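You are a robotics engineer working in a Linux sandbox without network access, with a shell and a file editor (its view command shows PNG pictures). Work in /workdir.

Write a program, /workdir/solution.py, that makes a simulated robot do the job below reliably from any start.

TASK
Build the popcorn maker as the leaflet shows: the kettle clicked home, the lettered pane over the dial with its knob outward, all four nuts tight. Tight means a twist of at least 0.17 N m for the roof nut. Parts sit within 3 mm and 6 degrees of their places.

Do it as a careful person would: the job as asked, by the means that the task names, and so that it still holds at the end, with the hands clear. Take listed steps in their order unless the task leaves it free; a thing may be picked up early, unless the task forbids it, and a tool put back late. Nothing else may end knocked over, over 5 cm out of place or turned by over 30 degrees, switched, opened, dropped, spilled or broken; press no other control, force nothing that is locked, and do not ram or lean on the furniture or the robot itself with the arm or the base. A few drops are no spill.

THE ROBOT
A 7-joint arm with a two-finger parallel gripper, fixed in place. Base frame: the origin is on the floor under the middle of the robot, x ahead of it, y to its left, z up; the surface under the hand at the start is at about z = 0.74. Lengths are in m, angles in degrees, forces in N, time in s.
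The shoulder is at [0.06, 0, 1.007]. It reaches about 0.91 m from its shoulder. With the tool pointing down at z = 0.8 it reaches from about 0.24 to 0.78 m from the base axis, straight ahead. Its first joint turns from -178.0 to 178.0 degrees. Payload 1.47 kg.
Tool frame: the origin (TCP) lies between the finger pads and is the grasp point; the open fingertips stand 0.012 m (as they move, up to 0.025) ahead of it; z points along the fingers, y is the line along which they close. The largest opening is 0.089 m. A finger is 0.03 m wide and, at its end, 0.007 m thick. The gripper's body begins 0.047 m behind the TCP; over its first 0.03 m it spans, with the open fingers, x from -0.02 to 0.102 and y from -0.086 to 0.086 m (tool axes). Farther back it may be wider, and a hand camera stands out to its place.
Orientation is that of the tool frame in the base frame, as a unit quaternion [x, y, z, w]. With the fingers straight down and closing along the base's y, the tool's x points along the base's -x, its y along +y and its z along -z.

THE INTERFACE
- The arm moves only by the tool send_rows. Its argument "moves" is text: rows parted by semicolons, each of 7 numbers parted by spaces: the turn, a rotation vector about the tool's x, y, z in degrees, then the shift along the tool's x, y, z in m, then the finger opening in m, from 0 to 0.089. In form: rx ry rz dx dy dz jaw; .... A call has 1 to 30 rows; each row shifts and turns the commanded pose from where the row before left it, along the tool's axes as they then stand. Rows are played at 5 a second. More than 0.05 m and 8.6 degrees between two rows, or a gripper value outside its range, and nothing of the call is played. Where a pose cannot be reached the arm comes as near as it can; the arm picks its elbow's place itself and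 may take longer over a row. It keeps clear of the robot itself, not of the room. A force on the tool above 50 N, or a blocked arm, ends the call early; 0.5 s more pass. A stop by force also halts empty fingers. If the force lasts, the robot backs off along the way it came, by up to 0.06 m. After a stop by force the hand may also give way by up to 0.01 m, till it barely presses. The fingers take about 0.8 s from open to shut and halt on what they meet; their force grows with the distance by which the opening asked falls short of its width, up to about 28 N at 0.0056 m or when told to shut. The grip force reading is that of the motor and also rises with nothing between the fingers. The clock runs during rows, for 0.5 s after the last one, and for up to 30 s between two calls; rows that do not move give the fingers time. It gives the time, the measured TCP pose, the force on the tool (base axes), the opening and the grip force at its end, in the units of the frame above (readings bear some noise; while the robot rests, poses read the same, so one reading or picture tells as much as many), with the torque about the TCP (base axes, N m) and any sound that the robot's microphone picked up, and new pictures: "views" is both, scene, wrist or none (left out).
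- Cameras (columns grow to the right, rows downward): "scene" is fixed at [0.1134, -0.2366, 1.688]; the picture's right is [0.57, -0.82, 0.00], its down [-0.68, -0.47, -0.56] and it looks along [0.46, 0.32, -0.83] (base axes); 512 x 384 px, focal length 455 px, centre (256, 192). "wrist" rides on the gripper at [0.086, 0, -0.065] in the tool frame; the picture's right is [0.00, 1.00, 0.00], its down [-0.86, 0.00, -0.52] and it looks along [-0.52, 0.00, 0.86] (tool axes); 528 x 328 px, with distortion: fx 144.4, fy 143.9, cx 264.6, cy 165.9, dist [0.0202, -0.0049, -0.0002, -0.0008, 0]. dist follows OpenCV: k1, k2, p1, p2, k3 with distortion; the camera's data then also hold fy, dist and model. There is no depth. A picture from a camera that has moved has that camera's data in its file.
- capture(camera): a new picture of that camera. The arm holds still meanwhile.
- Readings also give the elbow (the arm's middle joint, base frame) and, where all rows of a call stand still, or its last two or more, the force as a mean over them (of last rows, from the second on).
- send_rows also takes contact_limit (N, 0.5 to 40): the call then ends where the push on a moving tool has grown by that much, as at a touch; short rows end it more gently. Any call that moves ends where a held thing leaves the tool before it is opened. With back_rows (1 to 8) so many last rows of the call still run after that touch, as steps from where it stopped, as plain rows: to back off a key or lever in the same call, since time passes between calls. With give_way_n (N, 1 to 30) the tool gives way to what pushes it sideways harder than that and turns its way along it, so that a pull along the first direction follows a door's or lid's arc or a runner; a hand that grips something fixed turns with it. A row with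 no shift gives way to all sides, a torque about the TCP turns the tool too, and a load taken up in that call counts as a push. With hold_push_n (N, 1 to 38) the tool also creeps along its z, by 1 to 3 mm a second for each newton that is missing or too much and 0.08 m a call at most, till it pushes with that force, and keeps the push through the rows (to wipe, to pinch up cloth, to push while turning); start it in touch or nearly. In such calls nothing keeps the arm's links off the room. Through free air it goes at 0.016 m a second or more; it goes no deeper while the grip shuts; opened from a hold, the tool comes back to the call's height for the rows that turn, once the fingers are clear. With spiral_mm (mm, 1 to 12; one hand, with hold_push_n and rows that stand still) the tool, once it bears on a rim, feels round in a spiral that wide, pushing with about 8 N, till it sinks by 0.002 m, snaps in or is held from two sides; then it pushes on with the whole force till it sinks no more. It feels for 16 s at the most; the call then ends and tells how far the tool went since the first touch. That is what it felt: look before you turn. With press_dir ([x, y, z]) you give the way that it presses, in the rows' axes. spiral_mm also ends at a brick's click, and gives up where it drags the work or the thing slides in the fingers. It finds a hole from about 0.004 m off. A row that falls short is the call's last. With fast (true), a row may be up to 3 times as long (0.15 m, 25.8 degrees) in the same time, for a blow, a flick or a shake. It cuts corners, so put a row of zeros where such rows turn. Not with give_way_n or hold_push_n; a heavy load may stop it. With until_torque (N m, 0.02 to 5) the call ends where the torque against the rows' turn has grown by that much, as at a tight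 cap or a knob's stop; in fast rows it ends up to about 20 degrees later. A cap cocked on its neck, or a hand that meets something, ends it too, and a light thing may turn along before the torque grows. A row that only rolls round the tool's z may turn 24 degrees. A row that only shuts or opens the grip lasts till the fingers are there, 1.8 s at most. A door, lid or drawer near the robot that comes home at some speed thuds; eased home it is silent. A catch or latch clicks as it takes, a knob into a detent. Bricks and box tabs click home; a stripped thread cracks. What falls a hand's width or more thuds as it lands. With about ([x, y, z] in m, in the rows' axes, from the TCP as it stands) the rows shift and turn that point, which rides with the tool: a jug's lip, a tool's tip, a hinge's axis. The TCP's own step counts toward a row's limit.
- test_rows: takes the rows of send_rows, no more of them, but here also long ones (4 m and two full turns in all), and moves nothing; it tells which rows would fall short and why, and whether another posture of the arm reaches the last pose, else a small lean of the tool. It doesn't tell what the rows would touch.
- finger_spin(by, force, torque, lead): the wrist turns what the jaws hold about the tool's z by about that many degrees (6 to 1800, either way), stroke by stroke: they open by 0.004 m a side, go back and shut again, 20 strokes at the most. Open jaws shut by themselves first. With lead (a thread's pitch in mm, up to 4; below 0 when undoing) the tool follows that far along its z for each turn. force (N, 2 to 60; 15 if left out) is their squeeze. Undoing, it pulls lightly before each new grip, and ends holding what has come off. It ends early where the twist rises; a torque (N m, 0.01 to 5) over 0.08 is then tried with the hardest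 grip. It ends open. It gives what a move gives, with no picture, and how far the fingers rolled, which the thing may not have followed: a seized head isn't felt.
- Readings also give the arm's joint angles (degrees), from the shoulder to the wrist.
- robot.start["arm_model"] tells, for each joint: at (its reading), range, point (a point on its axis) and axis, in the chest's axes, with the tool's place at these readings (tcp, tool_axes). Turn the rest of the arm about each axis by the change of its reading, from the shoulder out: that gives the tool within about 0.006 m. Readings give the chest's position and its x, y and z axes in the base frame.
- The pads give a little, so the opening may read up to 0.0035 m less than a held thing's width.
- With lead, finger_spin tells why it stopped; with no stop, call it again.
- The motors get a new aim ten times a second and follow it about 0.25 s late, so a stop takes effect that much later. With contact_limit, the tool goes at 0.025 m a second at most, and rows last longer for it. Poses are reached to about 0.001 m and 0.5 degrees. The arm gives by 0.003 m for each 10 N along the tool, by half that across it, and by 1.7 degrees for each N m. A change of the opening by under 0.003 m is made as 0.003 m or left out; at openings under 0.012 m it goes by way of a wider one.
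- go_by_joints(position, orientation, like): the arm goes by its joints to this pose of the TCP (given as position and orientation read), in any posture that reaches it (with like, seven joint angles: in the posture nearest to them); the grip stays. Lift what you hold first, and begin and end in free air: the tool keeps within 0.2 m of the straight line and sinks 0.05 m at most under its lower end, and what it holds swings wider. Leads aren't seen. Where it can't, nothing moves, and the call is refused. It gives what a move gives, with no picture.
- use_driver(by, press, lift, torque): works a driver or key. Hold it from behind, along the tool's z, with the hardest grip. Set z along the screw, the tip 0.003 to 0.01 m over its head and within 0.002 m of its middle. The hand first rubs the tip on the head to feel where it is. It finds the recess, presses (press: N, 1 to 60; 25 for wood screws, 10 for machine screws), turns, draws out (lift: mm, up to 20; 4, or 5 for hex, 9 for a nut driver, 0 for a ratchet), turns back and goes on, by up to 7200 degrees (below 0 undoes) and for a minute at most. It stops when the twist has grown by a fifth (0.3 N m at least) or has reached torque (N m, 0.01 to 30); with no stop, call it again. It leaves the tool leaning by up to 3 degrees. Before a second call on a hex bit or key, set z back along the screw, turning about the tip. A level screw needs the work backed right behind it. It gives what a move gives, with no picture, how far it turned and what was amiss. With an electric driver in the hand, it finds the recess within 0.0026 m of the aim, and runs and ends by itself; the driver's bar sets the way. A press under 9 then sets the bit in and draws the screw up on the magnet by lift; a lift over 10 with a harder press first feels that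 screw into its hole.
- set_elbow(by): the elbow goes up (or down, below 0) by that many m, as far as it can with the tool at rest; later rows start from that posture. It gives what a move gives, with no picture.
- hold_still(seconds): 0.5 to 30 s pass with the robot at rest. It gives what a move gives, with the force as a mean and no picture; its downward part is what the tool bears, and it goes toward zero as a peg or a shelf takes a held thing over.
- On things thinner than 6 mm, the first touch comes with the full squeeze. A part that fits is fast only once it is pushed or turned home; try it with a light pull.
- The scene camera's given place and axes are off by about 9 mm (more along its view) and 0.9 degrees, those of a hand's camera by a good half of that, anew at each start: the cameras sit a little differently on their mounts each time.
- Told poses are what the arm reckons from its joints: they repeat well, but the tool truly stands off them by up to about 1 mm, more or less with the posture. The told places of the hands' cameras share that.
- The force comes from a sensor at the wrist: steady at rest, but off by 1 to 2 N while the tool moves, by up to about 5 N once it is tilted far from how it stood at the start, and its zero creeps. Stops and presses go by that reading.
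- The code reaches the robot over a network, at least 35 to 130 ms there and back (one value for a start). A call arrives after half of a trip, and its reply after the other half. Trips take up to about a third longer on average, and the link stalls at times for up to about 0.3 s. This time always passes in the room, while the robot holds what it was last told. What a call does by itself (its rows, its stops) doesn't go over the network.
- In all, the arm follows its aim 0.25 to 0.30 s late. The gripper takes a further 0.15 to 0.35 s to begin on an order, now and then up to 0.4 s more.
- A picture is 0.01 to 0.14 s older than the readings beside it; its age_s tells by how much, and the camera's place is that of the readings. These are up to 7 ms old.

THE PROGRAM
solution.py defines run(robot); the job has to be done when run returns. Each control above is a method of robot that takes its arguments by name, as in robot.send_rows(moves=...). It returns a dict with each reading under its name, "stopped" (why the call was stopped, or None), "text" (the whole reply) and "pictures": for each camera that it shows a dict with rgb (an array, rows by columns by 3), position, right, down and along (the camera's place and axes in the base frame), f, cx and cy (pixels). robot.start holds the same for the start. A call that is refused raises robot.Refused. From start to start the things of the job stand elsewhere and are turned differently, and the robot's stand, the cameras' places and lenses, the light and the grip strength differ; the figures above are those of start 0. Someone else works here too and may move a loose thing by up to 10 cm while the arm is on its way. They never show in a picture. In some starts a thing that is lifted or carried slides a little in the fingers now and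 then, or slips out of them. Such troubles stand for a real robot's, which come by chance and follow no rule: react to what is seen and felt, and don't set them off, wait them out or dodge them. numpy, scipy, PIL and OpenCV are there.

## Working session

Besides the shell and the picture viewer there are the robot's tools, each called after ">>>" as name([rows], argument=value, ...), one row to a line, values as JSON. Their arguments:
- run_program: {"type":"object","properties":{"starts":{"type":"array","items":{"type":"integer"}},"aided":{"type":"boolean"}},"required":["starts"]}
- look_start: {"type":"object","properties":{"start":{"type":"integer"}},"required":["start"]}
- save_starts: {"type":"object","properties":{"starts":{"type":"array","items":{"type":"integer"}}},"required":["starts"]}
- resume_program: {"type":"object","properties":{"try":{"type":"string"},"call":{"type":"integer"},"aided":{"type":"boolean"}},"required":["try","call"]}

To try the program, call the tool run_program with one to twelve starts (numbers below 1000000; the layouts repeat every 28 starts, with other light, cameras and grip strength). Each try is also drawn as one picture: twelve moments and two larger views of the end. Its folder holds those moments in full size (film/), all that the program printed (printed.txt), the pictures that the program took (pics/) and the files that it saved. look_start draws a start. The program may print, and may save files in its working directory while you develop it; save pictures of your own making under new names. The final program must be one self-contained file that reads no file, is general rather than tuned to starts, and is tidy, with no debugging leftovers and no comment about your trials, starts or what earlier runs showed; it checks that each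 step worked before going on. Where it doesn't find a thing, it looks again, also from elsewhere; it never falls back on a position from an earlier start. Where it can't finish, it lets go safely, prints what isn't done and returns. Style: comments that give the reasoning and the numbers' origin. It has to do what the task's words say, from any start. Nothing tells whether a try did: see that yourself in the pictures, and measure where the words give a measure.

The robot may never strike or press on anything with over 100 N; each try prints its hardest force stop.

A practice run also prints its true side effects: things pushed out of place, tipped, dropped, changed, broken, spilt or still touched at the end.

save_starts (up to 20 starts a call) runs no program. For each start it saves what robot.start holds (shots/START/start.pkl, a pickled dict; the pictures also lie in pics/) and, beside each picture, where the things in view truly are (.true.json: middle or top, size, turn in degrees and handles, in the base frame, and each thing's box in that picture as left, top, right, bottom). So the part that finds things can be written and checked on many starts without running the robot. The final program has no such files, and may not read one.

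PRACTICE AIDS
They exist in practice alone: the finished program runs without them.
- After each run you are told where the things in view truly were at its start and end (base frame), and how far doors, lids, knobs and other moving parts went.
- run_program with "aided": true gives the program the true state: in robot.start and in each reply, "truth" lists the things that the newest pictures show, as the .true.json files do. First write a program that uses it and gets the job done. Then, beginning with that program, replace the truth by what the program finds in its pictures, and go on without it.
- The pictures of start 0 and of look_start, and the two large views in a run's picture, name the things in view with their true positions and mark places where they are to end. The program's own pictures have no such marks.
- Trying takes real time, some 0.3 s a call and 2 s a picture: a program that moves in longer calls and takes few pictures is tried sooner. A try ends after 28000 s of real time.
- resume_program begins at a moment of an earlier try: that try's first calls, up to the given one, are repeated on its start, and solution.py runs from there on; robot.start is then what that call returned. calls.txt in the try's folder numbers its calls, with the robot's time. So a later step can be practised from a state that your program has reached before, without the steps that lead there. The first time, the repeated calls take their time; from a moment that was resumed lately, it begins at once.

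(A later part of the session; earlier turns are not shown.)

>>> run_program(starts=[260,261,262,263,264,265,266,267,268,269,270,271])

```text
start 260: the program ran to its end; ended at 1953 s after 732 calls; force stops 0; side effects: none; picture: runs/053_start260/film.png
truly, at the start (base frame, m): popcorn maker base middle [0.664, 0.04, 0.839], turned -90.0 degrees; popcorn catcher middle [0.678, 0.21, 0.76], turned -90.0 degrees; kernel stirrer middle [0.496, -0.15, 0.764], turned -123.0 degrees; kettle lid middle [0.618, -0.125, 0.759], turned -90.0 degrees; corner post middle [0.523, 0.425, 0.81], turned -90.0 degrees; corner post middle [0.523, 0.355, 0.81], turned -90.0 degrees; corner post middle [0.523, 0.285, 0.81], turned -90.0 degrees; corner post middle [0.523, 0.215, 0.81], turned -90.0 degrees; side pane middle [0.726, -0.28, 0.807], turned -90.0 degrees; side pane middle [0.661, -0.28, 0.807], turned -90.0 degrees; side pane middle [0.596, -0.28, 0.807], turned -90.0 degrees; hatch pane middle [0.525, -0.28, 0.807], turned -90.0 degrees; popcorn maker roof middle [0.666, 0.392, 0.767], turned 170.0 degrees; popping kettle middle [0.737, -0.136, 0.772], turned 151.0 degrees; roof nut middle [0.484, -0.028, 0.757], turned -44.0 degrees; roof nut middle [0.444, 0.128, 0.749], turned -139.0 degrees
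truly, at the end (base frame, m): popcorn maker base middle [0.622, 0.037, 0.839], turned -89.0 degrees; popcorn catcher middle [0.626, 0.037, 0.81], turned -89.0 degrees; corner post middle [0.56, 0.102, 0.856], turned -89.0 degrees; corner post middle [0.561, -0.028, 0.856], turned -88.0 degrees; corner post middle [0.692, -0.027, 0.856], turned -89.0 degrees; corner post middle [0.691, 0.103, 0.856], turned -90.0 degrees; side pane middle [0.626, 0.102, 0.857], turned 0.0 degrees; side pane middle [0.691, 0.038, 0.857], turned 90.0 degrees; hatch pane middle [0.555, 0.037, 0.857], turned -90.0 degrees; popcorn maker roof middle [0.626, 0.037, 0.937], turned -179.0 degrees; roof nut middle [0.56, 0.102, 0.932], turned -56.0 degrees; roof nut middle [0.562, -0.028, 0.932], turned 177.0 degrees; roof nut middle [0.69, 0.103, 0.932], turned -12.0 degrees; roof nut middle [0.692, -0.027, 0.932], turned 33.0 degrees; popcorn maker board middle [0.623, 0.04, 0.756], turned -90.0 degrees; popcorn maker leaflet middle [0.878, 0.28, 0.873], turned -90.0 degrees
The popcorn maker is built.

start 261: the program ran to its end; ended at 1923 s after 731 calls; force stops 0; side effects: none; picture: runs/053_start261/film.png
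truly, at the start (base frame, m): popcorn maker base middle [0.664, 0.09, 0.839], turned -90.0 degrees; popcorn catcher middle [0.625, 0.292, 0.76], turned -99.0 degrees; kernel stirrer middle [0.462, 0.056, 0.76], turned 180.0 degrees; kettle lid middle [0.588, -0.047, 0.759], turned -172.0 degrees; corner post middle [0.523, 0.475, 0.81], turned -90.0 degrees; corner post middle [0.523, 0.405, 0.81], turned -90.0 degrees; corner post middle [0.523, 0.335, 0.81], turned -90.0 degrees; corner post middle [0.523, 0.265, 0.81], turned -90.0 degrees; side pane middle [0.726, -0.23, 0.807], turned -90.0 degrees; side pane middle [0.661, -0.23, 0.807], turned -90.0 degrees; side pane middle [0.596, -0.23, 0.807], turned -90.0 degrees; hatch pane middle [0.525, -0.23, 0.807], turned -90.0 degrees; popcorn maker roof middle [0.659, 0.452, 0.767], turned 83.0 degrees; popping kettle middle [0.783, -0.085, 0.768], turned 106.0 degrees; roof nut middle [0.375, 0.205, 0.749], turned -76.0 degrees; roof nut middle [0.428, 0.205, 0.749], turned 58.0 degrees
truly, at the end (base frame, m): popcorn maker base middle [0.623, 0.085, 0.839], turned -89.0 degrees; popcorn catcher middle [0.627, 0.085, 0.81], turned -90.0 degrees; corner post middle [0.561, 0.149, 0.856], turned -178.0 degrees; corner post middle [0.562, 0.019, 0.856], turned -88.0 degrees; corner post middle [0.692, 0.02, 0.856], turned -88.0 degrees; corner post middle [0.691, 0.151, 0.856], turned -89.0 degrees; side pane middle [0.626, 0.15, 0.857], turned 1.0 degrees; side pane middle [0.692, 0.086, 0.857], turned 91.0 degrees; hatch pane middle [0.556, 0.084, 0.857], turned -90.0 degrees; popcorn maker roof middle [0.626, 0.084, 0.937], turned 91.0 degrees; popping kettle middle [0.627, 0.085, 0.85], turned 76.0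 degrees; roof nut middle [0.562, 0.019, 0.932], turned -135.0 degrees; roof nut middle [0.561, 0.149, 0.932], turned 22.0 degrees; roof nut middle [0.691, 0.151, 0.932], turned -119.0 degrees; roof nut middle [0.692, 0.021, 0.932], turned -73.0 degrees; popcorn maker board middle [0.623, 0.09, 0.756], turned -90.0 degrees
Mishap: the catcher is no longer where it was.
The popcorn maker is built.

start 262: the program ran to its end; ended at 1778 s after 677 calls; force stops 0; side effects: none; picture: runs/053_start262/film.png
truly, at the start (base frame, m): popcorn maker base middle [0.664, 0.04, 0.839], turned -90.0 degrees; popcorn catcher middle [0.678, 0.21, 0.76], turned -90.0 degrees; kernel stirrer middle [0.52, 0.024, 0.764], turned 176.0 degrees; kettle lid middle [0.598, -0.144, 0.759], turned 167.0 degrees; corner post middle [0.523, 0.425, 0.81], turned -90.0 degrees; corner post middle [0.523, 0.355, 0.81], turned -90.0 degrees; corner post middle [0.523, 0.285, 0.81], turned -90.0 degrees; corner post middle [0.523, 0.215, 0.81], turned -90.0 degrees; side pane middle [0.726, -0.28, 0.807], turned -90.0 degrees; side pane middle [0.661, -0.28, 0.807], turned -90.0 degrees; side pane middle [0.596, -0.28, 0.807], turned -90.0 degrees; hatch pane middle [0.525, -0.28, 0.807], turned -90.0 degrees; popcorn maker roof middle [0.668, 0.375, 0.767], turned -90.0 degrees; popping kettle middle [0.695, -0.16, 0.772], turned -123.0 degrees; roof nut middle [0.538, -0.181, 0.757], turned -3.0 degrees; roof nut middle [0.464, -0.062, 0.749], turned -172.0 degrees
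truly, at the end (base frame, m): popcorn maker base middle [0.622, 0.038, 0.839], turned -90.0 degrees; popcorn catcher middle [0.626, 0.038, 0.81], turned -90.0 degrees; corner post middle [0.56, 0.103, 0.856], turned -91.0 degrees; corner post middle [0.56, -0.027, 0.856], turned -88.0 degrees; corner post middle [0.691, -0.028, 0.856], turned -91.0 degrees; corner post middle [0.691, 0.102, 0.856], turned -90.0 degrees; side pane middle [0.626, -0.027, 0.857], turned 0.0 degrees; side pane middle [0.626, 0.103, 0.857], turned 0.0 degrees; side pane middle [0.691, 0.037, 0.857], turned 90.0 degrees; hatch pane middle [0.554, 0.038, 0.857], turned -90.0 degrees; popcorn maker roof middle [0.625, 0.038, 0.937], turned -90.0 degrees; roof nut middle [0.691, -0.027, 0.932], turned 45.0 degrees; roof nut middle [0.561, 0.103, 0.932], turned -172.0 degrees; roof nut middle [0.561, -0.027, 0.932], turned 9.0 degrees; roof nut middle [0.691, 0.103, 0.932], turned 81.0 degrees; popcorn maker board middle [0.623, 0.04, 0.756], turned -90.0 degrees
The popcorn maker is built.

start 263: the program ran to its end; ended at 2124 s after 867 calls; force stops 0; side effects: none; picture: runs/053_start263/film.png
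truly, at the start (base frame, m): popcorn maker base middle [0.664, -0.01, 0.839], turned -90.0 degrees; popcorn catcher middle [0.671, 0.207, 0.76], turned -60.0 degrees; kernel stirrer middle [0.357, -0.348, 0.756], turned 38.0 degrees; kettle lid middle [0.614, -0.147, 0.759], turned 25.0 degrees; corner post middle [0.523, 0.375, 0.81], turned -90.0 degrees; corner post middle [0.523, 0.305, 0.81], turned -90.0 degrees; corner post middle [0.523, 0.235, 0.81], turned -90.0 degrees; corner post middle [0.523, 0.165, 0.81], turned -90.0 degrees; side pane middle [0.726, -0.33, 0.807], turned -90.0 degrees; side pane middle [0.661, -0.33, 0.807], turned -90.0 degrees; side pane middle [0.596, -0.33, 0.807], turned -90.0 degrees; hatch pane middle [0.525, -0.33, 0.807], turned -90.0 degrees; popcorn maker roof middle [0.662, 0.396, 0.767], turned 74.0 degrees; popping kettle middle [0.775, -0.185, 0.769], turned 156.0 degrees; roof nut middle [0.515, -0.085, 0.757], turned -43.0 degrees; roof nut middle [0.472, 0.255, 0.752], turned 152.0 degrees
truly, at the end (base frame, m): popcorn maker base middle [0.623, -0.01, 0.839], turned -91.0 degrees; popcorn catcher middle [0.627, -0.01, 0.81], turned -90.0 degrees; corner post middle [0.562, 0.055, 0.856], turned -92.0 degrees; corner post middle [0.561, -0.074, 0.856], turned -88.0 degrees; corner post middle [0.691, -0.076, 0.856], turned -89.0 degrees; side pane middle [0.627, -0.075, 0.857], turned -1.0 degrees; hatch pane middle [0.555, -0.01, 0.857], turned -91.0 degrees; popcorn maker roof middle [0.627, -0.01, 0.937], turned -1.0 degrees; roof nut middle [0.563, 0.056, 0.932], turned 133.0 degrees; roof nut middle [0.561, -0.074, 0.932], turned -32.0 degrees; roof nut middle [0.691, -0.075, 0.932], turned -32.0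 degrees; popcorn maker board middle [0.623, -0.01, 0.756], turned -90.0 degrees
Mishap: a part slipped out of the fingers.
Mishap: the nut is no longer where it was.
Mishap: the nut is no longer where it was.
Mishap: a part slipped out of the fingers.
The popcorn maker is built.

start 264: the program ran to its end; ended at 1915 s after 702 calls; force stops 0; side effects: none; picture: runs/053_start264/film.png
truly, at the start (base frame, m): popcorn maker base middle [0.664, 0.058, 0.839], turned -90.0 degrees; popcorn catcher middle [0.633, 0.271, 0.76], turned -114.0 degrees; kernel stirrer middle [0.528, -0.029, 0.764], turned -21.0 degrees; kettle lid middle [0.589, -0.149, 0.759], turned -137.0 degrees; corner post middle [0.52, 0.442, 0.81], turned -90.0 degrees; corner post middle [0.52, 0.372, 0.81], turned -90.0 degrees; corner post middle [0.521, 0.302, 0.81], turned -90.0 degrees; corner post middle [0.521, 0.232, 0.81], turned -90.0 degrees; side pane middle [0.728, -0.261, 0.807], turned -90.0 degrees; side pane middle [0.663, -0.262, 0.807], turned -90.0 degrees; side pane middle [0.598, -0.262, 0.807], turned -90.0 degrees; hatch pane middle [0.527, -0.263, 0.807], turned -90.0 degrees; popcorn maker roof middle [0.676, 0.446, 0.767], turned -175.0 degrees; popping kettle middle [0.744, -0.154, 0.772], turned -72.0 degrees; roof nut middle [0.39, 0.075, 0.749], turned -139.0 degrees; roof nut middle [0.532, 0.152, 0.757], turned -176.0 degrees
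truly, at the end (base frame, m): popcorn maker base middle [0.62, 0.053, 0.839], turned -89.0 degrees; popcorn catcher middle [0.625, 0.053, 0.81], turned -178.0 degrees; corner post middle [0.558, 0.117, 0.856], turned -89.0 degrees; corner post middle [0.56, -0.013, 0.856], turned -92.0 degrees; corner post middle [0.69, -0.011, 0.856], turned -89.0 degrees; corner post middle [0.688, 0.119, 0.856], turned -91.0 degrees; side pane middle [0.626, -0.011, 0.857], turned 1.0 degrees; side pane middle [0.623, 0.119, 0.857], turned 1.0 degrees; side pane middle [0.689, 0.054, 0.857], turned 91.0 degrees; hatch pane middle [0.554, 0.052, 0.857], turned -89.0 degrees; popcorn maker roof middle [0.625, 0.053, 0.937], turned -179.0 degrees; popping kettle middle [0.624, 0.053, 0.85], turned -11.0 degrees; roof nut middle [0.689, 0.119, 0.932], turned -168.0 degrees; roof nut middle [0.559, 0.117, 0.932], turned -142.0 degrees; roof nut middle [0.56, -0.013, 0.932], turned 31.0 degrees; roof nut middle [0.69, -0.011, 0.932], turned 102.0 degrees
The popcorn maker is built.

start 265: the program ran to its end; ended at 1930 s after 738 calls; force stops 0; side effects: none; picture: runs/053_start265/film.png
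truly, at the start (base frame, m): popcorn maker base middle [0.664, 0.04, 0.839], turned -90.0 degrees; popcorn catcher middle [0.653, 0.204, 0.76], turned -165.0 degrees; kernel stirrer middle [0.527, -0.096, 0.764], turned 105.0 degrees; kettle lid middle [0.618, -0.125, 0.759], turned -90.0 degrees; corner post middle [0.523, 0.425, 0.81], turned -90.0 degrees; corner post middle [0.523, 0.355, 0.81], turned -90.0 degrees; corner post middle [0.523, 0.285, 0.81], turned -90.0 degrees; corner post middle [0.523, 0.215, 0.81], turned -90.0 degrees; side pane middle [0.726, -0.28, 0.807], turned -90.0 degrees; side pane middle [0.661, -0.28, 0.807], turned -90.0 degrees; side pane middle [0.596, -0.28, 0.807], turned -90.0 degrees; hatch pane middle [0.525, -0.28, 0.807], turned -90.0 degrees; popcorn maker roof middle [0.648, 0.384, 0.767], turned 87.0 degrees; popping kettle middle [0.728, -0.113, 0.772], turned 5.0 degrees; roof nut middle [0.448, -0.102, 0.749], turned -168.0 degrees; roof nut middle [0.46, 0.221, 0.752], turned 84.0 degrees
truly, at the end (base frame, m): popcorn maker base middle [0.621, 0.038, 0.839], turned -89.0 degrees; popcorn catcher middle [0.626, 0.038, 0.81], turned -180.0 degrees; corner post middle [0.56, 0.102, 0.856], turned -88.0 degrees; corner post middle [0.561, -0.028, 0.856], turned -86.0 degrees; corner post middle [0.691, -0.027, 0.856], turned -89.0 degrees; corner post middle [0.69, 0.103, 0.856], turned -88.0 degrees; side pane middle [0.627, -0.028, 0.857], turned 0.0 degrees; side pane middle [0.625, 0.102, 0.857], turned 0.0 degrees; side pane middle [0.691, 0.038, 0.857], turned 90.0 degrees; hatch pane middle [0.554, 0.037, 0.857], turned -90.0 degrees; popcorn maker roof middle [0.626, 0.038, 0.937], turned 90.0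 degrees; roof nut middle [0.69, 0.103, 0.932], turned -167.0 degrees; roof nut middle [0.691, -0.027, 0.932], turned -176.0 degrees; roof nut middle [0.56, 0.102, 0.932], turned 2.0 degrees; roof nut middle [0.561, -0.028, 0.932], turned -143.0 degrees; popcorn maker board middle [0.623, 0.04, 0.756], turned -90.0 degrees
The popcorn maker is built.

start 266: the program ran to its end; ended at 1854 s after 701 calls; force stops 0; side effects: none; picture: runs/053_start266/film.png
truly, at the start (base frame, m): popcorn maker base middle [0.664, -0.06, 0.839], turned -90.0 degrees; popcorn catcher middle [0.678, 0.11, 0.76], turned -90.0 degrees; kernel stirrer middle [0.517, -0.192, 0.764], turned 12.0 degrees; kettle lid middle [0.602, -0.203, 0.759], turned -127.0 degrees; corner post middle [0.523, 0.325, 0.81], turned -90.0 degrees; corner post middle [0.523, 0.255, 0.81], turned -90.0 degrees; corner post middle [0.523, 0.185, 0.81], turned -90.0 degrees; corner post middle [0.523, 0.115, 0.81], turned -90.0 degrees; side pane middle [0.726, -0.38, 0.807], turned -90.0 degrees; side pane middle [0.661, -0.38, 0.807], turned -90.0 degrees; side pane middle [0.596, -0.38, 0.807], turned -90.0 degrees; hatch pane middle [0.525, -0.38, 0.807], turned -90.0 degrees; popcorn maker roof middle [0.655, 0.317, 0.767], turned 69.0 degrees; popping kettle middle [0.719, -0.271, 0.772], turned 120.0 degrees; roof nut middle [0.347, 0.032, 0.749], turned -50.0 degrees; roof nut middle [0.4, -0.118, 0.749], turned 76.0 degrees
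truly, at the end (base frame, m): popcorn maker base middle [0.625, -0.056, 0.839], turned -90.0 degrees; popcorn catcher middle [0.629, -0.057, 0.81], turned -90.0 degrees; corner post middle [0.564, 0.008, 0.856], turned -89.0 degrees; corner post middle [0.564, -0.121, 0.856], turned -91.0 degrees; corner post middle [0.694, -0.122, 0.856], turned -90.0 degrees; corner post middle [0.694, 0.009, 0.856], turned -90.0 degrees; side pane middle [0.629, 0.008, 0.857], turned 0.0 degrees; side pane middle [0.694, -0.057, 0.857], turned -90.0 degrees; hatch pane middle [0.558, -0.057, 0.857], turned -90.0 degrees; popcorn maker roof middle [0.629, -0.057, 0.937], turned 0.0 degrees; popping kettle middle [0.629, -0.056, 0.85], turned 134.0 degrees; roof nut middle [0.694, -0.121, 0.932], turned -84.0 degrees; roof nut middle [0.564, -0.121, 0.932], turned 60.0 degrees; roof nut middle [0.694, 0.009, 0.932], turned 42.0 degrees; roof nut middle [0.564, 0.009, 0.932], turned 115.0 degrees; popcorn maker board middle [0.623, -0.06, 0.756], turned -90.0 degrees
The popcorn maker is built.

start 267: the program ran to its end; ended at 1786 s after 654 calls; force stops 0; side effects: none; picture: runs/053_start267/film.png
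truly, at the start (base frame, m): popcorn maker base middle [0.664, 0.04, 0.839], turned -90.0 degrees; popcorn catcher middle [0.678, 0.21, 0.76], turned -90.0 degrees; kernel stirrer middle [0.437, -0.201, 0.756], turned -148.0 degrees; kettle lid middle [0.667, -0.112, 0.759], turned -176.0 degrees; corner post middle [0.523, 0.425, 0.81], turned -90.0 degrees; corner post middle [0.523, 0.355, 0.81], turned -90.0 degrees; corner post middle [0.523, 0.285, 0.81], turned -90.0 degrees; corner post middle [0.523, 0.215, 0.81], turned -90.0 degrees; side pane middle [0.726, -0.28, 0.807], turned -90.0 degrees; side pane middle [0.661, -0.28, 0.807], turned -90.0 degrees; side pane middle [0.596, -0.28, 0.807], turned -90.0 degrees; hatch pane middle [0.525, -0.28, 0.807], turned -90.0 degrees; popcorn maker roof middle [0.66, 0.457, 0.767], turned -90.0 degrees; popping kettle middle [0.75, -0.093, 0.772], turned 148.0 degrees; roof nut middle [0.418, -0.08, 0.749], turned 174.0 degrees; roof nut middle [0.371, 0.234, 0.749], turned 92.0 degrees
truly, at the end (base frame, m): popcorn maker base middle [0.624, 0.038, 0.839], turned -90.0 degrees; popcorn catcher middle [0.628, 0.037, 0.81], turned -94.0 degrees; corner post middle [0.562, 0.103, 0.856], turned -90.0 degrees; corner post middle [0.563, -0.027, 0.856], turned -90.0 degrees; corner post middle [0.693, -0.027, 0.856], turned -88.0 degrees; corner post middle [0.692, 0.102, 0.856], turned -91.0 degrees; side pane middle [0.628, -0.028, 0.857], turned 0.0 degrees; side pane middle [0.628, 0.103, 0.857], turned 0.0 degrees; side pane middle [0.692, 0.037, 0.857], turned 90.0 degrees; hatch pane middle [0.557, 0.037, 0.857], turned -90.0 degrees; popcorn maker roof middle [0.627, 0.037, 0.937], turned -90.0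 degrees; roof nut middle [0.693, 0.103, 0.932], turned -180.0 degrees; roof nut middle [0.563, 0.103, 0.932], turned 3.0 degrees; roof nut middle [0.693, -0.027, 0.932], turned 3.0 degrees; roof nut middle [0.563, -0.027, 0.932], turned -96.0 degrees; popcorn maker board middle [0.623, 0.04, 0.756], turned -90.0 degrees
The popcorn maker is built.

start 268: the program ran to its end; ended at 848 s after 393 calls; force stops 0; side effects: none; picture: runs/053_start268/film.png
truly, at the start (base frame, m): popcorn maker base middle [0.664, 0.09, 0.839], turned -90.0 degrees; popcorn catcher middle [0.613, 0.268, 0.76], turned -14.0 degrees; kernel stirrer middle [0.453, 0.227, 0.756], turned 160.0 degrees; kettle lid middle [0.781, -0.232, 0.756], turned 8.0 degrees; corner post middle [0.523, 0.475, 0.81], turned -90.0 degrees; corner post middle [0.523, 0.405, 0.81], turned -90.0 degrees; corner post middle [0.523, 0.335, 0.81], turned -90.0 degrees; corner post middle [0.523, 0.265, 0.81], turned -90.0 degrees; side pane middle [0.726, -0.23, 0.807], turned -90.0 degrees; side pane middle [0.661, -0.23, 0.807], turned -90.0 degrees; side pane middle [0.596, -0.23, 0.807], turned -90.0 degrees; hatch pane middle [0.525, -0.23, 0.807], turned -90.0 degrees; popcorn maker roof middle [0.667, 0.452, 0.767], turned -12.0 degrees; popping kettle middle [0.714, -0.115, 0.772], turned -119.0 degrees; roof nut middle [0.418, 0.119, 0.749], turned -168.0 degrees; roof nut middle [0.463, 0.273, 0.749], turned 163.0 degrees
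truly, at the end (base frame, m): popcorn maker base middle [0.623, 0.083, 0.839], turned -90.0 degrees; popcorn catcher middle [0.627, 0.083, 0.81], turned 0.0 degrees; kernel stirrer middle [0.627, 0.084, 0.855], turned 175.0 degrees; kettle lid middle [0.774, -0.098, 0.751], turned -43.0 degrees; corner post middle [0.421, 0.45, 0.802], turned -75.0 degrees; corner post middle [0.523, 0.405, 0.81], turned -90.0 degrees; corner post middle [0.523, 0.335, 0.81], turned -90.0 degrees; corner post middle [0.523, 0.265, 0.81], turned -90.0 degrees; side pane middle [0.725, -0.23, 0.807], turned -90.0 degrees; side pane middle [0.66, -0.23, 0.807], turned -90.0 degrees; side pane middle [0.595, -0.23, 0.807], turned -90.0 degrees; hatch pane middle [0.523, -0.23, 0.807], turned -90.0 degrees; popcorn maker roof middle [0.667, 0.452, 0.767], turned -12.0 degrees; popping kettle middle [0.627, 0.083, 0.85], turned -179.0 degrees; roof nut middle [0.418, 0.119, 0.749], turned -168.0 degrees; roof nut middle [0.463, 0.273, 0.749], turned 163.0 degrees
Mishap: a part slipped out of the fingers.
Mishap: no lid was found.
Mishap: no lid was found.
Mishap: no lid was found.
Mishap: no lid was found.
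Not built in: 1 lid, 4 post, 3 side pane, 1 lettered pane, 1 roof, 4 nut.

start 269: the program ran to its end; ended at 1839 s after 680 calls; force stops 0; side effects: none; picture: runs/053_start269/film.png
truly, at the start (base frame, m): popcorn maker base middle [0.553, 0.045, 0.839], turned -11.0 degrees; popcorn catcher middle [0.678, 0.21, 0.76], turned -90.0 degrees; kernel stirrer middle [0.512, -0.091, 0.764], turned -156.0 degrees; kettle lid middle [0.6, -0.126, 0.759], turned -107.0 degrees; corner post middle [0.523, 0.425, 0.81], turned -90.0 degrees; corner post middle [0.523, 0.355, 0.81], turned -90.0 degrees; corner post middle [0.523, 0.285, 0.81], turned -90.0 degrees; corner post middle [0.523, 0.215, 0.81], turned -90.0 degrees; side pane middle [0.726, -0.28, 0.807], turned -90.0 degrees; side pane middle [0.661, -0.28, 0.807], turned -90.0 degrees; side pane middle [0.596, -0.28, 0.807], turned -90.0 degrees; hatch pane middle [0.525, -0.28, 0.807], turned -90.0 degrees; popcorn maker roof middle [0.668, 0.375, 0.767], turned -90.0 degrees; popping kettle middle [0.728, -0.154, 0.772], turned 45.0 degrees; roof nut middle [0.377, 0.471, 0.749], turned -1.0 degrees; roof nut middle [0.36, -0.041, 0.749], turned 99.0 degrees
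truly, at the end (base frame, m): popcorn maker base middle [0.554, 0.045, 0.839], turned -11.0 degrees; popcorn catcher middle [0.554, 0.049, 0.81], turned -101.0 degrees; corner post middle [0.606, -0.027, 0.856], turned -101.0 degrees; corner post middle [0.503, 0.126, 0.856], turned -101.0 degrees; corner post middle [0.631, 0.101, 0.856], turned -12.0 degrees; corner post middle [0.478, -0.002, 0.856], turned -99.0 degrees; side pane middle [0.568, 0.113, 0.857], turned -11.0 degrees; side pane middle [0.49, 0.062, 0.857], turned 79.0 degrees; side pane middle [0.618, 0.037, 0.857], turned 79.0 degrees; popcorn maker roof middle [0.555, 0.049, 0.937], turned -101.0 degrees; roof nut middle [0.503, 0.125, 0.932], turned -62.0 degrees; roof nut middle [0.606, -0.027, 0.932], turned 86.0 degrees; roof nut middle [0.63, 0.101, 0.932], turned 156.0 degrees; roof nut middle [0.478, -0.002, 0.932], turned 172.0 degrees; popcorn maker board middle [0.623, 0.04, 0.756], turned -90.0 degrees; popcorn maker leaflet middle [0.878, 0.28, 0.873], turned -90.0 degrees
The popcorn maker is built.

start 270: the program ran to its end; ended at 1856 s after 684 calls; force stops 0; side effects: none; picture: runs/053_start270/film.png
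truly, at the start (base frame, m): popcorn maker base middle [0.642, 0.082, 0.839], turned -116.0 degrees; popcorn catcher middle [0.667, 0.267, 0.76], turned 101.0 degrees; kernel stirrer middle [0.413, 0.126, 0.756], turned -177.0 degrees; kettle lid middle [0.573, -0.083, 0.759], turned -64.0 degrees; corner post middle [0.523, 0.475, 0.81], turned -90.0 degrees; corner post middle [0.523, 0.405, 0.81], turned -90.0 degrees; corner post middle [0.523, 0.335, 0.81], turned -90.0 degrees; corner post middle [0.523, 0.265, 0.81], turned -90.0 degrees; side pane middle [0.726, -0.23, 0.807], turned -90.0 degrees; side pane middle [0.661, -0.23, 0.807], turned -90.0 degrees; side pane middle [0.596, -0.23, 0.807], turned -90.0 degrees; hatch pane middle [0.525, -0.23, 0.807], turned -90.0 degrees; popcorn maker roof middle [0.649, 0.487, 0.767], turned 165.0 degrees; popping kettle middle [0.74, -0.09, 0.772], turned 19.0 degrees; roof nut middle [0.408, 0.07, 0.749], turned 86.0 degrees; roof nut middle [0.447, -0.075, 0.749], turned 97.0 degrees
truly, at the end (base frame, m): popcorn maker base middle [0.601, 0.073, 0.839], turned -117.0 degrees; popcorn catcher middle [0.604, 0.072, 0.81], turned 63.0 degrees; corner post middle [0.633, -0.016, 0.856], turned 153.0 degrees; corner post middle [0.576, 0.159, 0.856], turned -118.0 degrees; corner post middle [0.517, 0.043, 0.856], turned -27.0 degrees; corner post middle [0.692, 0.1, 0.856], turned -26.0 degrees; side pane middle [0.575, 0.013, 0.857], turned -27.0 degrees; side pane middle [0.634, 0.129, 0.857], turned -27.0 degrees; side pane middle [0.663, 0.042, 0.857], turned 63.0 degrees; hatch pane middle [0.541, 0.104, 0.857], turned -117.0 degrees; popcorn maker roof middle [0.605, 0.071, 0.937], turned 153.0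 degrees; roof nut middle [0.692, 0.1, 0.932], turned -28.0 degrees; roof nut middle [0.633, -0.016, 0.932], turned 79.0 degrees; roof nut middle [0.517, 0.043, 0.932], turned -16.0 degrees; roof nut middle [0.576, 0.159, 0.932], turned -101.0 degrees; popcorn maker board middle [0.623, 0.09, 0.756], turned -90.0 degrees
Mishap: a part slipped out of the fingers.
Mishap: a part slipped out of the fingers.
The popcorn maker is built.

start 271: the program ran to its end; ended at 1871 s after 760 calls; force stops 0; side effects: none; picture: runs/053_start271/film.png
truly, at the start (base frame, m): popcorn maker base middle [0.664, 0.04, 0.839], turned -90.0 degrees; popcorn catcher middle [0.678, 0.21, 0.76], turned -90.0 degrees; kernel stirrer middle [0.401, -0.041, 0.756], turned -86.0 degrees; kettle lid middle [0.569, -0.14, 0.759], turned 57.0 degrees; corner post middle [0.523, 0.425, 0.81], turned -90.0 degrees; corner post middle [0.523, 0.355, 0.81], turned -90.0 degrees; corner post middle [0.523, 0.285, 0.81], turned -90.0 degrees; corner post middle [0.523, 0.215, 0.81], turned -90.0 degrees; side pane middle [0.726, -0.28, 0.807], turned -90.0 degrees; side pane middle [0.661, -0.28, 0.807], turned -90.0 degrees; side pane middle [0.596, -0.28, 0.807], turned -90.0 degrees; hatch pane middle [0.525, -0.28, 0.807], turned -90.0 degrees; popcorn maker roof middle [0.668, 0.375, 0.767], turned -90.0 degrees; popping kettle middle [0.784, -0.135, 0.768], turned -152.0 degrees; roof nut middle [0.464, 0.222, 0.749], turned 116.0 degrees; roof nut middle [0.484, 0.1, 0.757], turned 155.0 degrees
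truly, at the end (base frame, m): popcorn maker base middle [0.624, 0.038, 0.839], turned -90.0 degrees; popcorn catcher middle [0.628, 0.038, 0.81], turned -91.0 degrees; corner post middle [0.563, 0.104, 0.856], turned -89.0 degrees; corner post middle [0.562, -0.027, 0.856], turned -92.0 degrees; corner post middle [0.693, -0.027, 0.856], turned -92.0 degrees; corner post middle [0.693, 0.103, 0.856], turned -89.0 degrees; side pane middle [0.629, 0.104, 0.857], turned 0.0 degrees; side pane middle [0.693, 0.038, 0.857], turned 90.0 degrees; hatch pane middle [0.557, 0.039, 0.857], turned -90.0 degrees; popcorn maker roof middle [0.628, 0.038, 0.937], turned -90.0 degrees; roof nut middle [0.692, -0.027, 0.932], turned 57.0 degrees; roof nut middle [0.693, 0.103, 0.932], turned 125.0 degrees; roof nut middle [0.563, 0.104, 0.932], turned 126.0 degrees; roof nut middle [0.562, -0.026, 0.932], turned -144.0 degrees; popcorn maker board middle [0.623, 0.04, 0.756], turned -90.0 degrees; popcorn maker leaflet middle [0.878, 0.28, 0.873], turned -90.0 degrees
Mishap: a part slipped out of the fingers.
The popcorn maker is built.
```

```bash
cd /workdir && cp solution.py solution_053dev.py && grep -n "MISHAP\|=== done" runs/053_start268/log.txt | head -20; grep -n "lid\|MISHAP" runs/053_start268/log.txt | cut -c1-220 | head -50
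```

```text
123:[132s c63 p25] === done 0 catcher
140:[176s c92 p31] === done 1 kettle
158:[234s c127 p37] === done 2 stirrer
178:[300s c157 p43] === done 3 lid
201:[411s c212 p59] MISHAP a part slipped out of the fingers 
290:[492s c248 p73] MISHAP no lid was found 
461:[608s c296 p92] MISHAP no lid was found 
632:[702s c344 p111] MISHAP no lid was found 
803:[844s c390 p130] MISHAP no lid was found 
76:[42s c29 p14]    cand lid [ 0.779  -0.2302] 0.4500
77:[42s c29 p14]    cand lid [0.643  0.3418] 0.1900
78:[42s c29 p14]    cand lid [0.613  0.3478] 0.1900
79:[42s c29 p14]    cand lid [0.557  0.4858] 0.1800
80:[42s c29 p14]    rec [('lid', 0.56, 11, 0), ('lid', 0.56, 11, 0), ('lid', 0.54, 20, 0), ('lid', 0.36, 0, 0)]
81:[42s c29 p14]    rec [('lid', 0.16, 0, 0)]
82:[42s c29 p14]    rec [('lid', 0.14, 0, 0)]
83:[42s c29 p14]    rec [('lid', 0.11, 0, 0)]
84:[42s c29 p14] found lid <0.7822 -0.2301 0.7431 yaw -0.0 tilt 11.1> 0.5600
178:[300s c157 p43] === done 3 lid
179:[312s c164 p46]    rec [('lid', 0.7, 12, 0), ('lid', 0.7, 12, 0), ('lid', 0.7, 12, 0), ('lid', 0.53, 0, 0)]
180:[312s c164 p46] inspect lid <0.7780 -0.2301 0.7418 yaw -0.1 tilt 11.6> 0.7000 [-4.1 -0.1 -1.4]
181:[312s c164 p46] plan lid <0.7780 -0.2301 0.7418 yaw -0.1 tilt 11.6> inf None
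194:[395s c203 p57]    rec [('lid', 0.6, 4, 0), ('lid', 0.6, 5, 0), ('lid', 0.44, 0, 0), ('lid', 0.6, 5, 0)]
195:[395s c203 p57] inspect lid <0.7868 -0.0914 0.7422 yaw 0.1 tilt 4.7> 0.6000 [ 7.4 -1.   0.6]
196:[395s c203 p57] plan lid <0.7868 -0.0914 0.7422 yaw 0.1 tilt 4.7> 1.7900 (<0.7854 -0.0908 0.7819 yaw 0.3 tilt 172.6>, <0.4200 -0.2854 0.7795 yaw -90.0 tilt 168.0>)
197:[401s c205 p58]   pregrasp lid 0.6800 [2.  0.6 0. ]
201:[411s c212 p59] MISHAP a part slipped out of the fingers 
203:[429s c222 p62]    rec [('lid', 0.22, 19, 0), ('lid', 0.21, 13, 1), ('lid', 0.22, 10, 0), ('lid', 0.21, 0, 0)]
204:[429s c222 p62] inspect lid <0.7784 -0.0976 0.7444 yaw -0.2 tilt 9.9> 0.2200 [-9.5 -7.7  2.1]
256:[451s c241 p70]    cand lid [ 0.773  -0.0962] 0.5300
257:[451s c241 p70]    cand lid [ 0.513  -0.3082] 0.2000
258:[451s c241 p70]    cand lid [ 0.697  -0.2622] 0.2000
259:[451s c241 p70]    cand lid [ 0.567  -0.2142] 0.1900
260:[451s c241 p70]    rec [('lid', 0.34, 7, 0), ('lid', 0.33, 0, 0), ('lid', 0.31, 16, 0), ('lid', 0.31, 17, 1)]
261:[451s c241 p70]    rec [('lid', 0.14, 0, 0)]
262:[451s c241 p70]    rec [('lid', 0.14, 0, 0)]
263:[451s c241 p70]    rec [('lid', 0.11, 0, 0)]
264:[451s c241 p70] found lid <0.7763 -0.0953 0.7480 yaw 0.2 tilt 7.0> 0.3400
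288:[492s c248 p73]    rec [('lid', 0.38, 0, 0), ('lid', 0.37, 3, 0), ('lid', 0.33, 11, 0), ('lid', 0.33, 12, -1)]
289:[492s c248 p73] inspect lid <0.7743 -0.0968 0.7480 yaw -0.0 tilt 0.0> 0.3800 [-3.3 -2.   0.1]
290:[492s c248 p73] MISHAP no lid was found 
344:[518s c270 p81]    cand lid [ 0.773  -0.0962] 0.4500
345:[518s c270 p81]    cand lid [0.561  0.4898] 0.2000
346:[518s c270 p81]    cand lid [ 0.565  -0.2342] 0.2000
347:[518s c270 p81]    cand lid [ 0.695  -0.1962] 0.1800
348:[518s c270 p81]    rec [('lid', 0.26, 5, 0), ('lid', 0.28, 0, 0), ('lid', 0.25, 12, 0), ('lid', 0.23, 17, 1)]
349:[518s c270 p81]    rec [('lid', 0.12, 0, 0)]
350:[518s c270 p81]    rec [('lid', 0.13, 0, 0)]
351:[518s c270 p81]    rec [('lid', 0.14, 0, 0)]
427:[568s c289 p89]    cand lid [ 0.773  -0.0962] 0.5200
428:[568s c289 p89]    cand lid [0.559  0.4878] 0.2000
429:[568s c289 p89]    cand lid [ 0.695  -0.2662] 0.1900
430:[568s c289 p89]    cand lid [ 0.569  -0.2002] 0.1800
431:[568s c289 p89]    rec [('lid', 0.3, 0, 0), ('lid', 0.3, 6, 0), ('lid', 0.27, 10, 0), ('lid', 0.25, 16, 0)]
432:[568s c289 p89]    rec [('lid', 0.12, 0, 0)]
433:[568s c289 p89]    rec [('lid', 0.14, 0, 0)]
434:[568s c289 p89]    rec [('lid', 0.11, 0, 0)]
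435:[568s c289 p89] found lid <0.7743 -0.0959 0.7480 yaw -0.0 tilt 0.0> 0.3000
459:[608s c296 p92]    rec [('lid', 0.4, 0, 0), ('lid', 0.39, 2, 0), ('lid', 0.36, 8, 0), ('lid', 0.35, 9, 0)]
```

View /workdir/runs/053_start268/film.png

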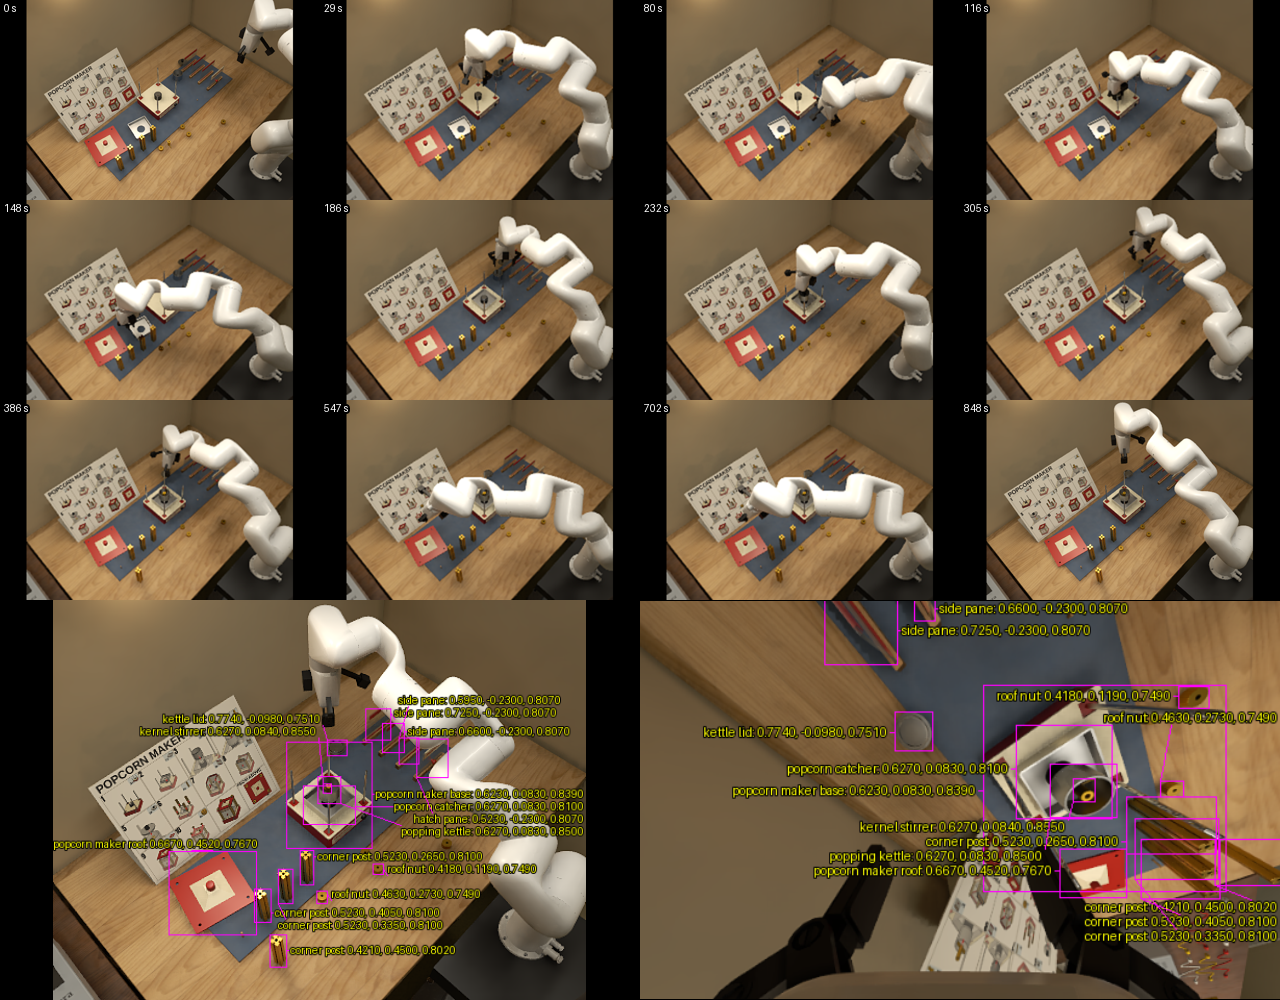

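```bash
cd /workdir && sed -n 178,204p runs/053_start268/log.txt | cut -c1-260; cat tmp/pv.py; grep -n "LID\b" dev/p4_parts.py dev/p5_find.py dev/p7*.py dev/p8*.py; grep -n "def lid_outline" -A22 dev/p4_parts.py
```

```text
[300s c157 p43] === done 3 lid
[312s c164 p46]    rec [('lid', 0.7, 12, 0), ('lid', 0.7, 12, 0), ('lid', 0.7, 12, 0), ('lid', 0.53, 0, 0)]
[312s c164 p46] inspect lid <0.7780 -0.2301 0.7418 yaw -0.1 tilt 11.6> 0.7000 [-4.1 -0.1 -1.4]
[312s c164 p46] plan lid <0.7780 -0.2301 0.7418 yaw -0.1 tilt 11.6> inf None
[324s c171 p49]    rec [('pos', 0.69, 0, 1), ('pos', 0.68, 0, 90), ('pos', 0.09, 90, 45), ('pos', 0.09, 90, 76)]
[324s c171 p49] inspect post <0.5213 0.4751 0.7480 yaw 1.3 tilt 0.0> 0.6900 [3.1 1.4 0. ]
[324s c171 p49] plan post <0.5213 0.4751 0.7480 yaw 1.3 tilt 0.0> 2.1500 (<0.5152 0.4749 0.8737 yaw 1.3 tilt 156.0>, <0.7742 -0.2811 0.8657 yaw -0.0 tilt 156.0>)
[330s c173 p50]   pregrasp post 0.5800 [0.6 1.  0. ]
[334s c176 p50]   settle 0 [ 0.06 -0.22  0.  ]
[336s c177 p50]   grip 0 -> 0.0201 27.7000 [-0.2  0.4 -0.4]
[345s c181 p52]   held post like 0.4900 0.5100  d [ 0.1 -0.1  0.6] 0.2000 
[348s c183 p52]   rows 9 {'contact_limit': 3} off [0.6 0.1 9.5] <0.7749 -0.2809 0.8655 yaw 0.1 tilt 155.8> gap 0.0201 F [-0.2  0.  -0.1] | stopped in row 9: the force on the tool changed by as much as was asked; the commanded pos | ft_torque: [-0.04, -0.01, 0.
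[367s c190 p53]   held post like 0.6800 0.6700  d [ 0.2 -0.1 -0. ] 0.1000 
[373s c192 p54]   held post like 0.5900 0.6800  d [-0.4 -0.1 -2.4] -0.1000 
[376s c194 p54]   rows 9 {'contact_limit': 3} off [ 0.7  1.  12.1] <0.4149 0.4496 0.8680 yaw 14.9 tilt 156.1> gap 0.0201 F [-0.3 -0.2  0.3] | stopped in row 7: the force on the tool changed by as much as was asked; the commanded pos | ft_torque: [0.0, 0.0, 0.0
[378s c195 p54]   grip 0.0260 -> 0.0264 0.1000 [-0.2 -0.1 -0.2]
[395s c203 p57]    rec [('lid', 0.6, 4, 0), ('lid', 0.6, 5, 0), ('lid', 0.44, 0, 0), ('lid', 0.6, 5, 0)]
[395s c203 p57] inspect lid <0.7868 -0.0914 0.7422 yaw 0.1 tilt 4.7> 0.6000 [ 7.4 -1.   0.6]
[395s c203 p57] plan lid <0.7868 -0.0914 0.7422 yaw 0.1 tilt 4.7> 1.7900 (<0.7854 -0.0908 0.7819 yaw 0.3 tilt 172.6>, <0.4200 -0.2854 0.7795 yaw -90.0 tilt 168.0>)
[401s c205 p58]   pregrasp lid 0.6800 [2.  0.6 0. ]
[405s c208 p58]   settle 0 [-0.07  0.26  0.  ]
[407s c209 p58]   grip 0 -> 0.0156 27.6000 [ 0.3 -0.1  0. ]
[411s c212 p59]   rows 23 {} off [293.6 174.3 194. ] <0.7136 -0.1110 0.9992 yaw -11.0 tilt 173.2> gap 0.0000 F [ 0.2 -0.2 -0.2] | stopped in row 7: the held thing left the tool; the commanded pose is now the measured one | ft_torque: [0.02, 0.03, -0.01] / hear
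[411s c212 p59] MISHAP a part slipped out of the fingers 
[413s c213 p59]   grip 0.0080 -> 0.0080 0.1000 [ 0.3 -0.2  0. ]
[429s c222 p62]    rec [('lid', 0.22, 19, 0), ('lid', 0.21, 13, 1), ('lid', 0.22, 10, 0), ('lid', 0.21, 0, 0)]
[429s c222 p62] inspect lid <0.7784 -0.0976 0.7444 yaw -0.2 tilt 9.9> 0.2200 [-9.5 -7.7  2.1]
import sys,glob,cv2,numpy as np
ims=[]
for a in sys.argv[1:]:
    s,n=a.split(':'); d=glob.glob(f'/workdir/runs/{s}*')[0] if '_' in s else glob.glob(f'/workdir/runs/049_start{s}')[0]
    fs=sorted(glob.glob(d+'/pics/*wrist.png'),key=lambda f:int(f.split('/')[-1].split('_')[0]))
    if fs[0].endswith('000_wrist.png'): fs=fs[1:]
    im=cv2.imread(fs[int(n)-1])[:285]; cv2.putText(im,a,(3,14),0,.5,(0,255,0),1); ims.append(im)
n=min(3,len(ims))
while len(ims)%n: ims.append(ims[0]*0)
cv2.imwrite('/workdir/tmp/m.png',np.vstack([np.hstack(ims[i:i+n]) for i in range(0,len(ims),n)]))
dev/p4_parts.py:250:LID = Sort("lid", lid_outline,
dev/p5_find.py:105:        if sort is LID:
dev/p7_look.py:3:KIT = {ROOF: 1, CATCHER: 1, POST: 4, RACK: 4, KETTLE: 1, LID: 1, NUT: 4, STIRRER: 1, PANE: 3,
dev/p7_look.py:127:        for sort in (ROOF, CATCHER, POST, RACK, KETTLE, LID, NUT):
dev/p8_job.py:10:         (LID, [Pose(0.070 * Z)]),
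dev/p8_job.py:337:_SORTS = {s.name: s for s in (BASE, CATCHER, KETTLE, STIRRER, LID, POST, RACK, PANE, HATCH, ROOF, NUT)}
30:def lid_outline(eye):
31-    return np.vstack([ring(0.029, 0.010, 32), cylinder(0.0078, 0.012, 0.023, eye, 16, 2)])
32-
33-
34-def stirrer_outline(eye):
35-    edges = [cylinder(0.007, 0.006, 0.032, eye, 12, 5)]
36-    if eye[2] > 0.040:
37-        edges += [ring(0.0068, 0.032, 12), ring(0.003, 0.032, 10, -1)]
38-    side = 0.001 * np.sign(eye[1])
39-    for end in (-1, 1):
40-        edges += [line((0.009 * end, y, z), (0.022 * end, y, z), 4)
41-                  for y, z in ((-side, 0.008), (side, 0.001))]
42-    return np.vstack(edges)
43-
44-
45-def nut_outline(eye):
46-    """A knurled head on a narrower collar."""
47-    edges = [cylinder(0.0124, 0.0035, 0.018, eye, 24, 5)]
48-    if eye[2] > 0.030:
49-        edges += [ring(0.0124, 0.018, 16), ring(0.003, 0.018, 12, -1)]
50-    elif eye[2] < -0.010:
51-        edges += [ring(0.0124, 0.0035, 12), ring(0.003, 0, 8, -1),
52-                  cylinder(0.009, 0, 0.0035, eye, 16, 1)]
```

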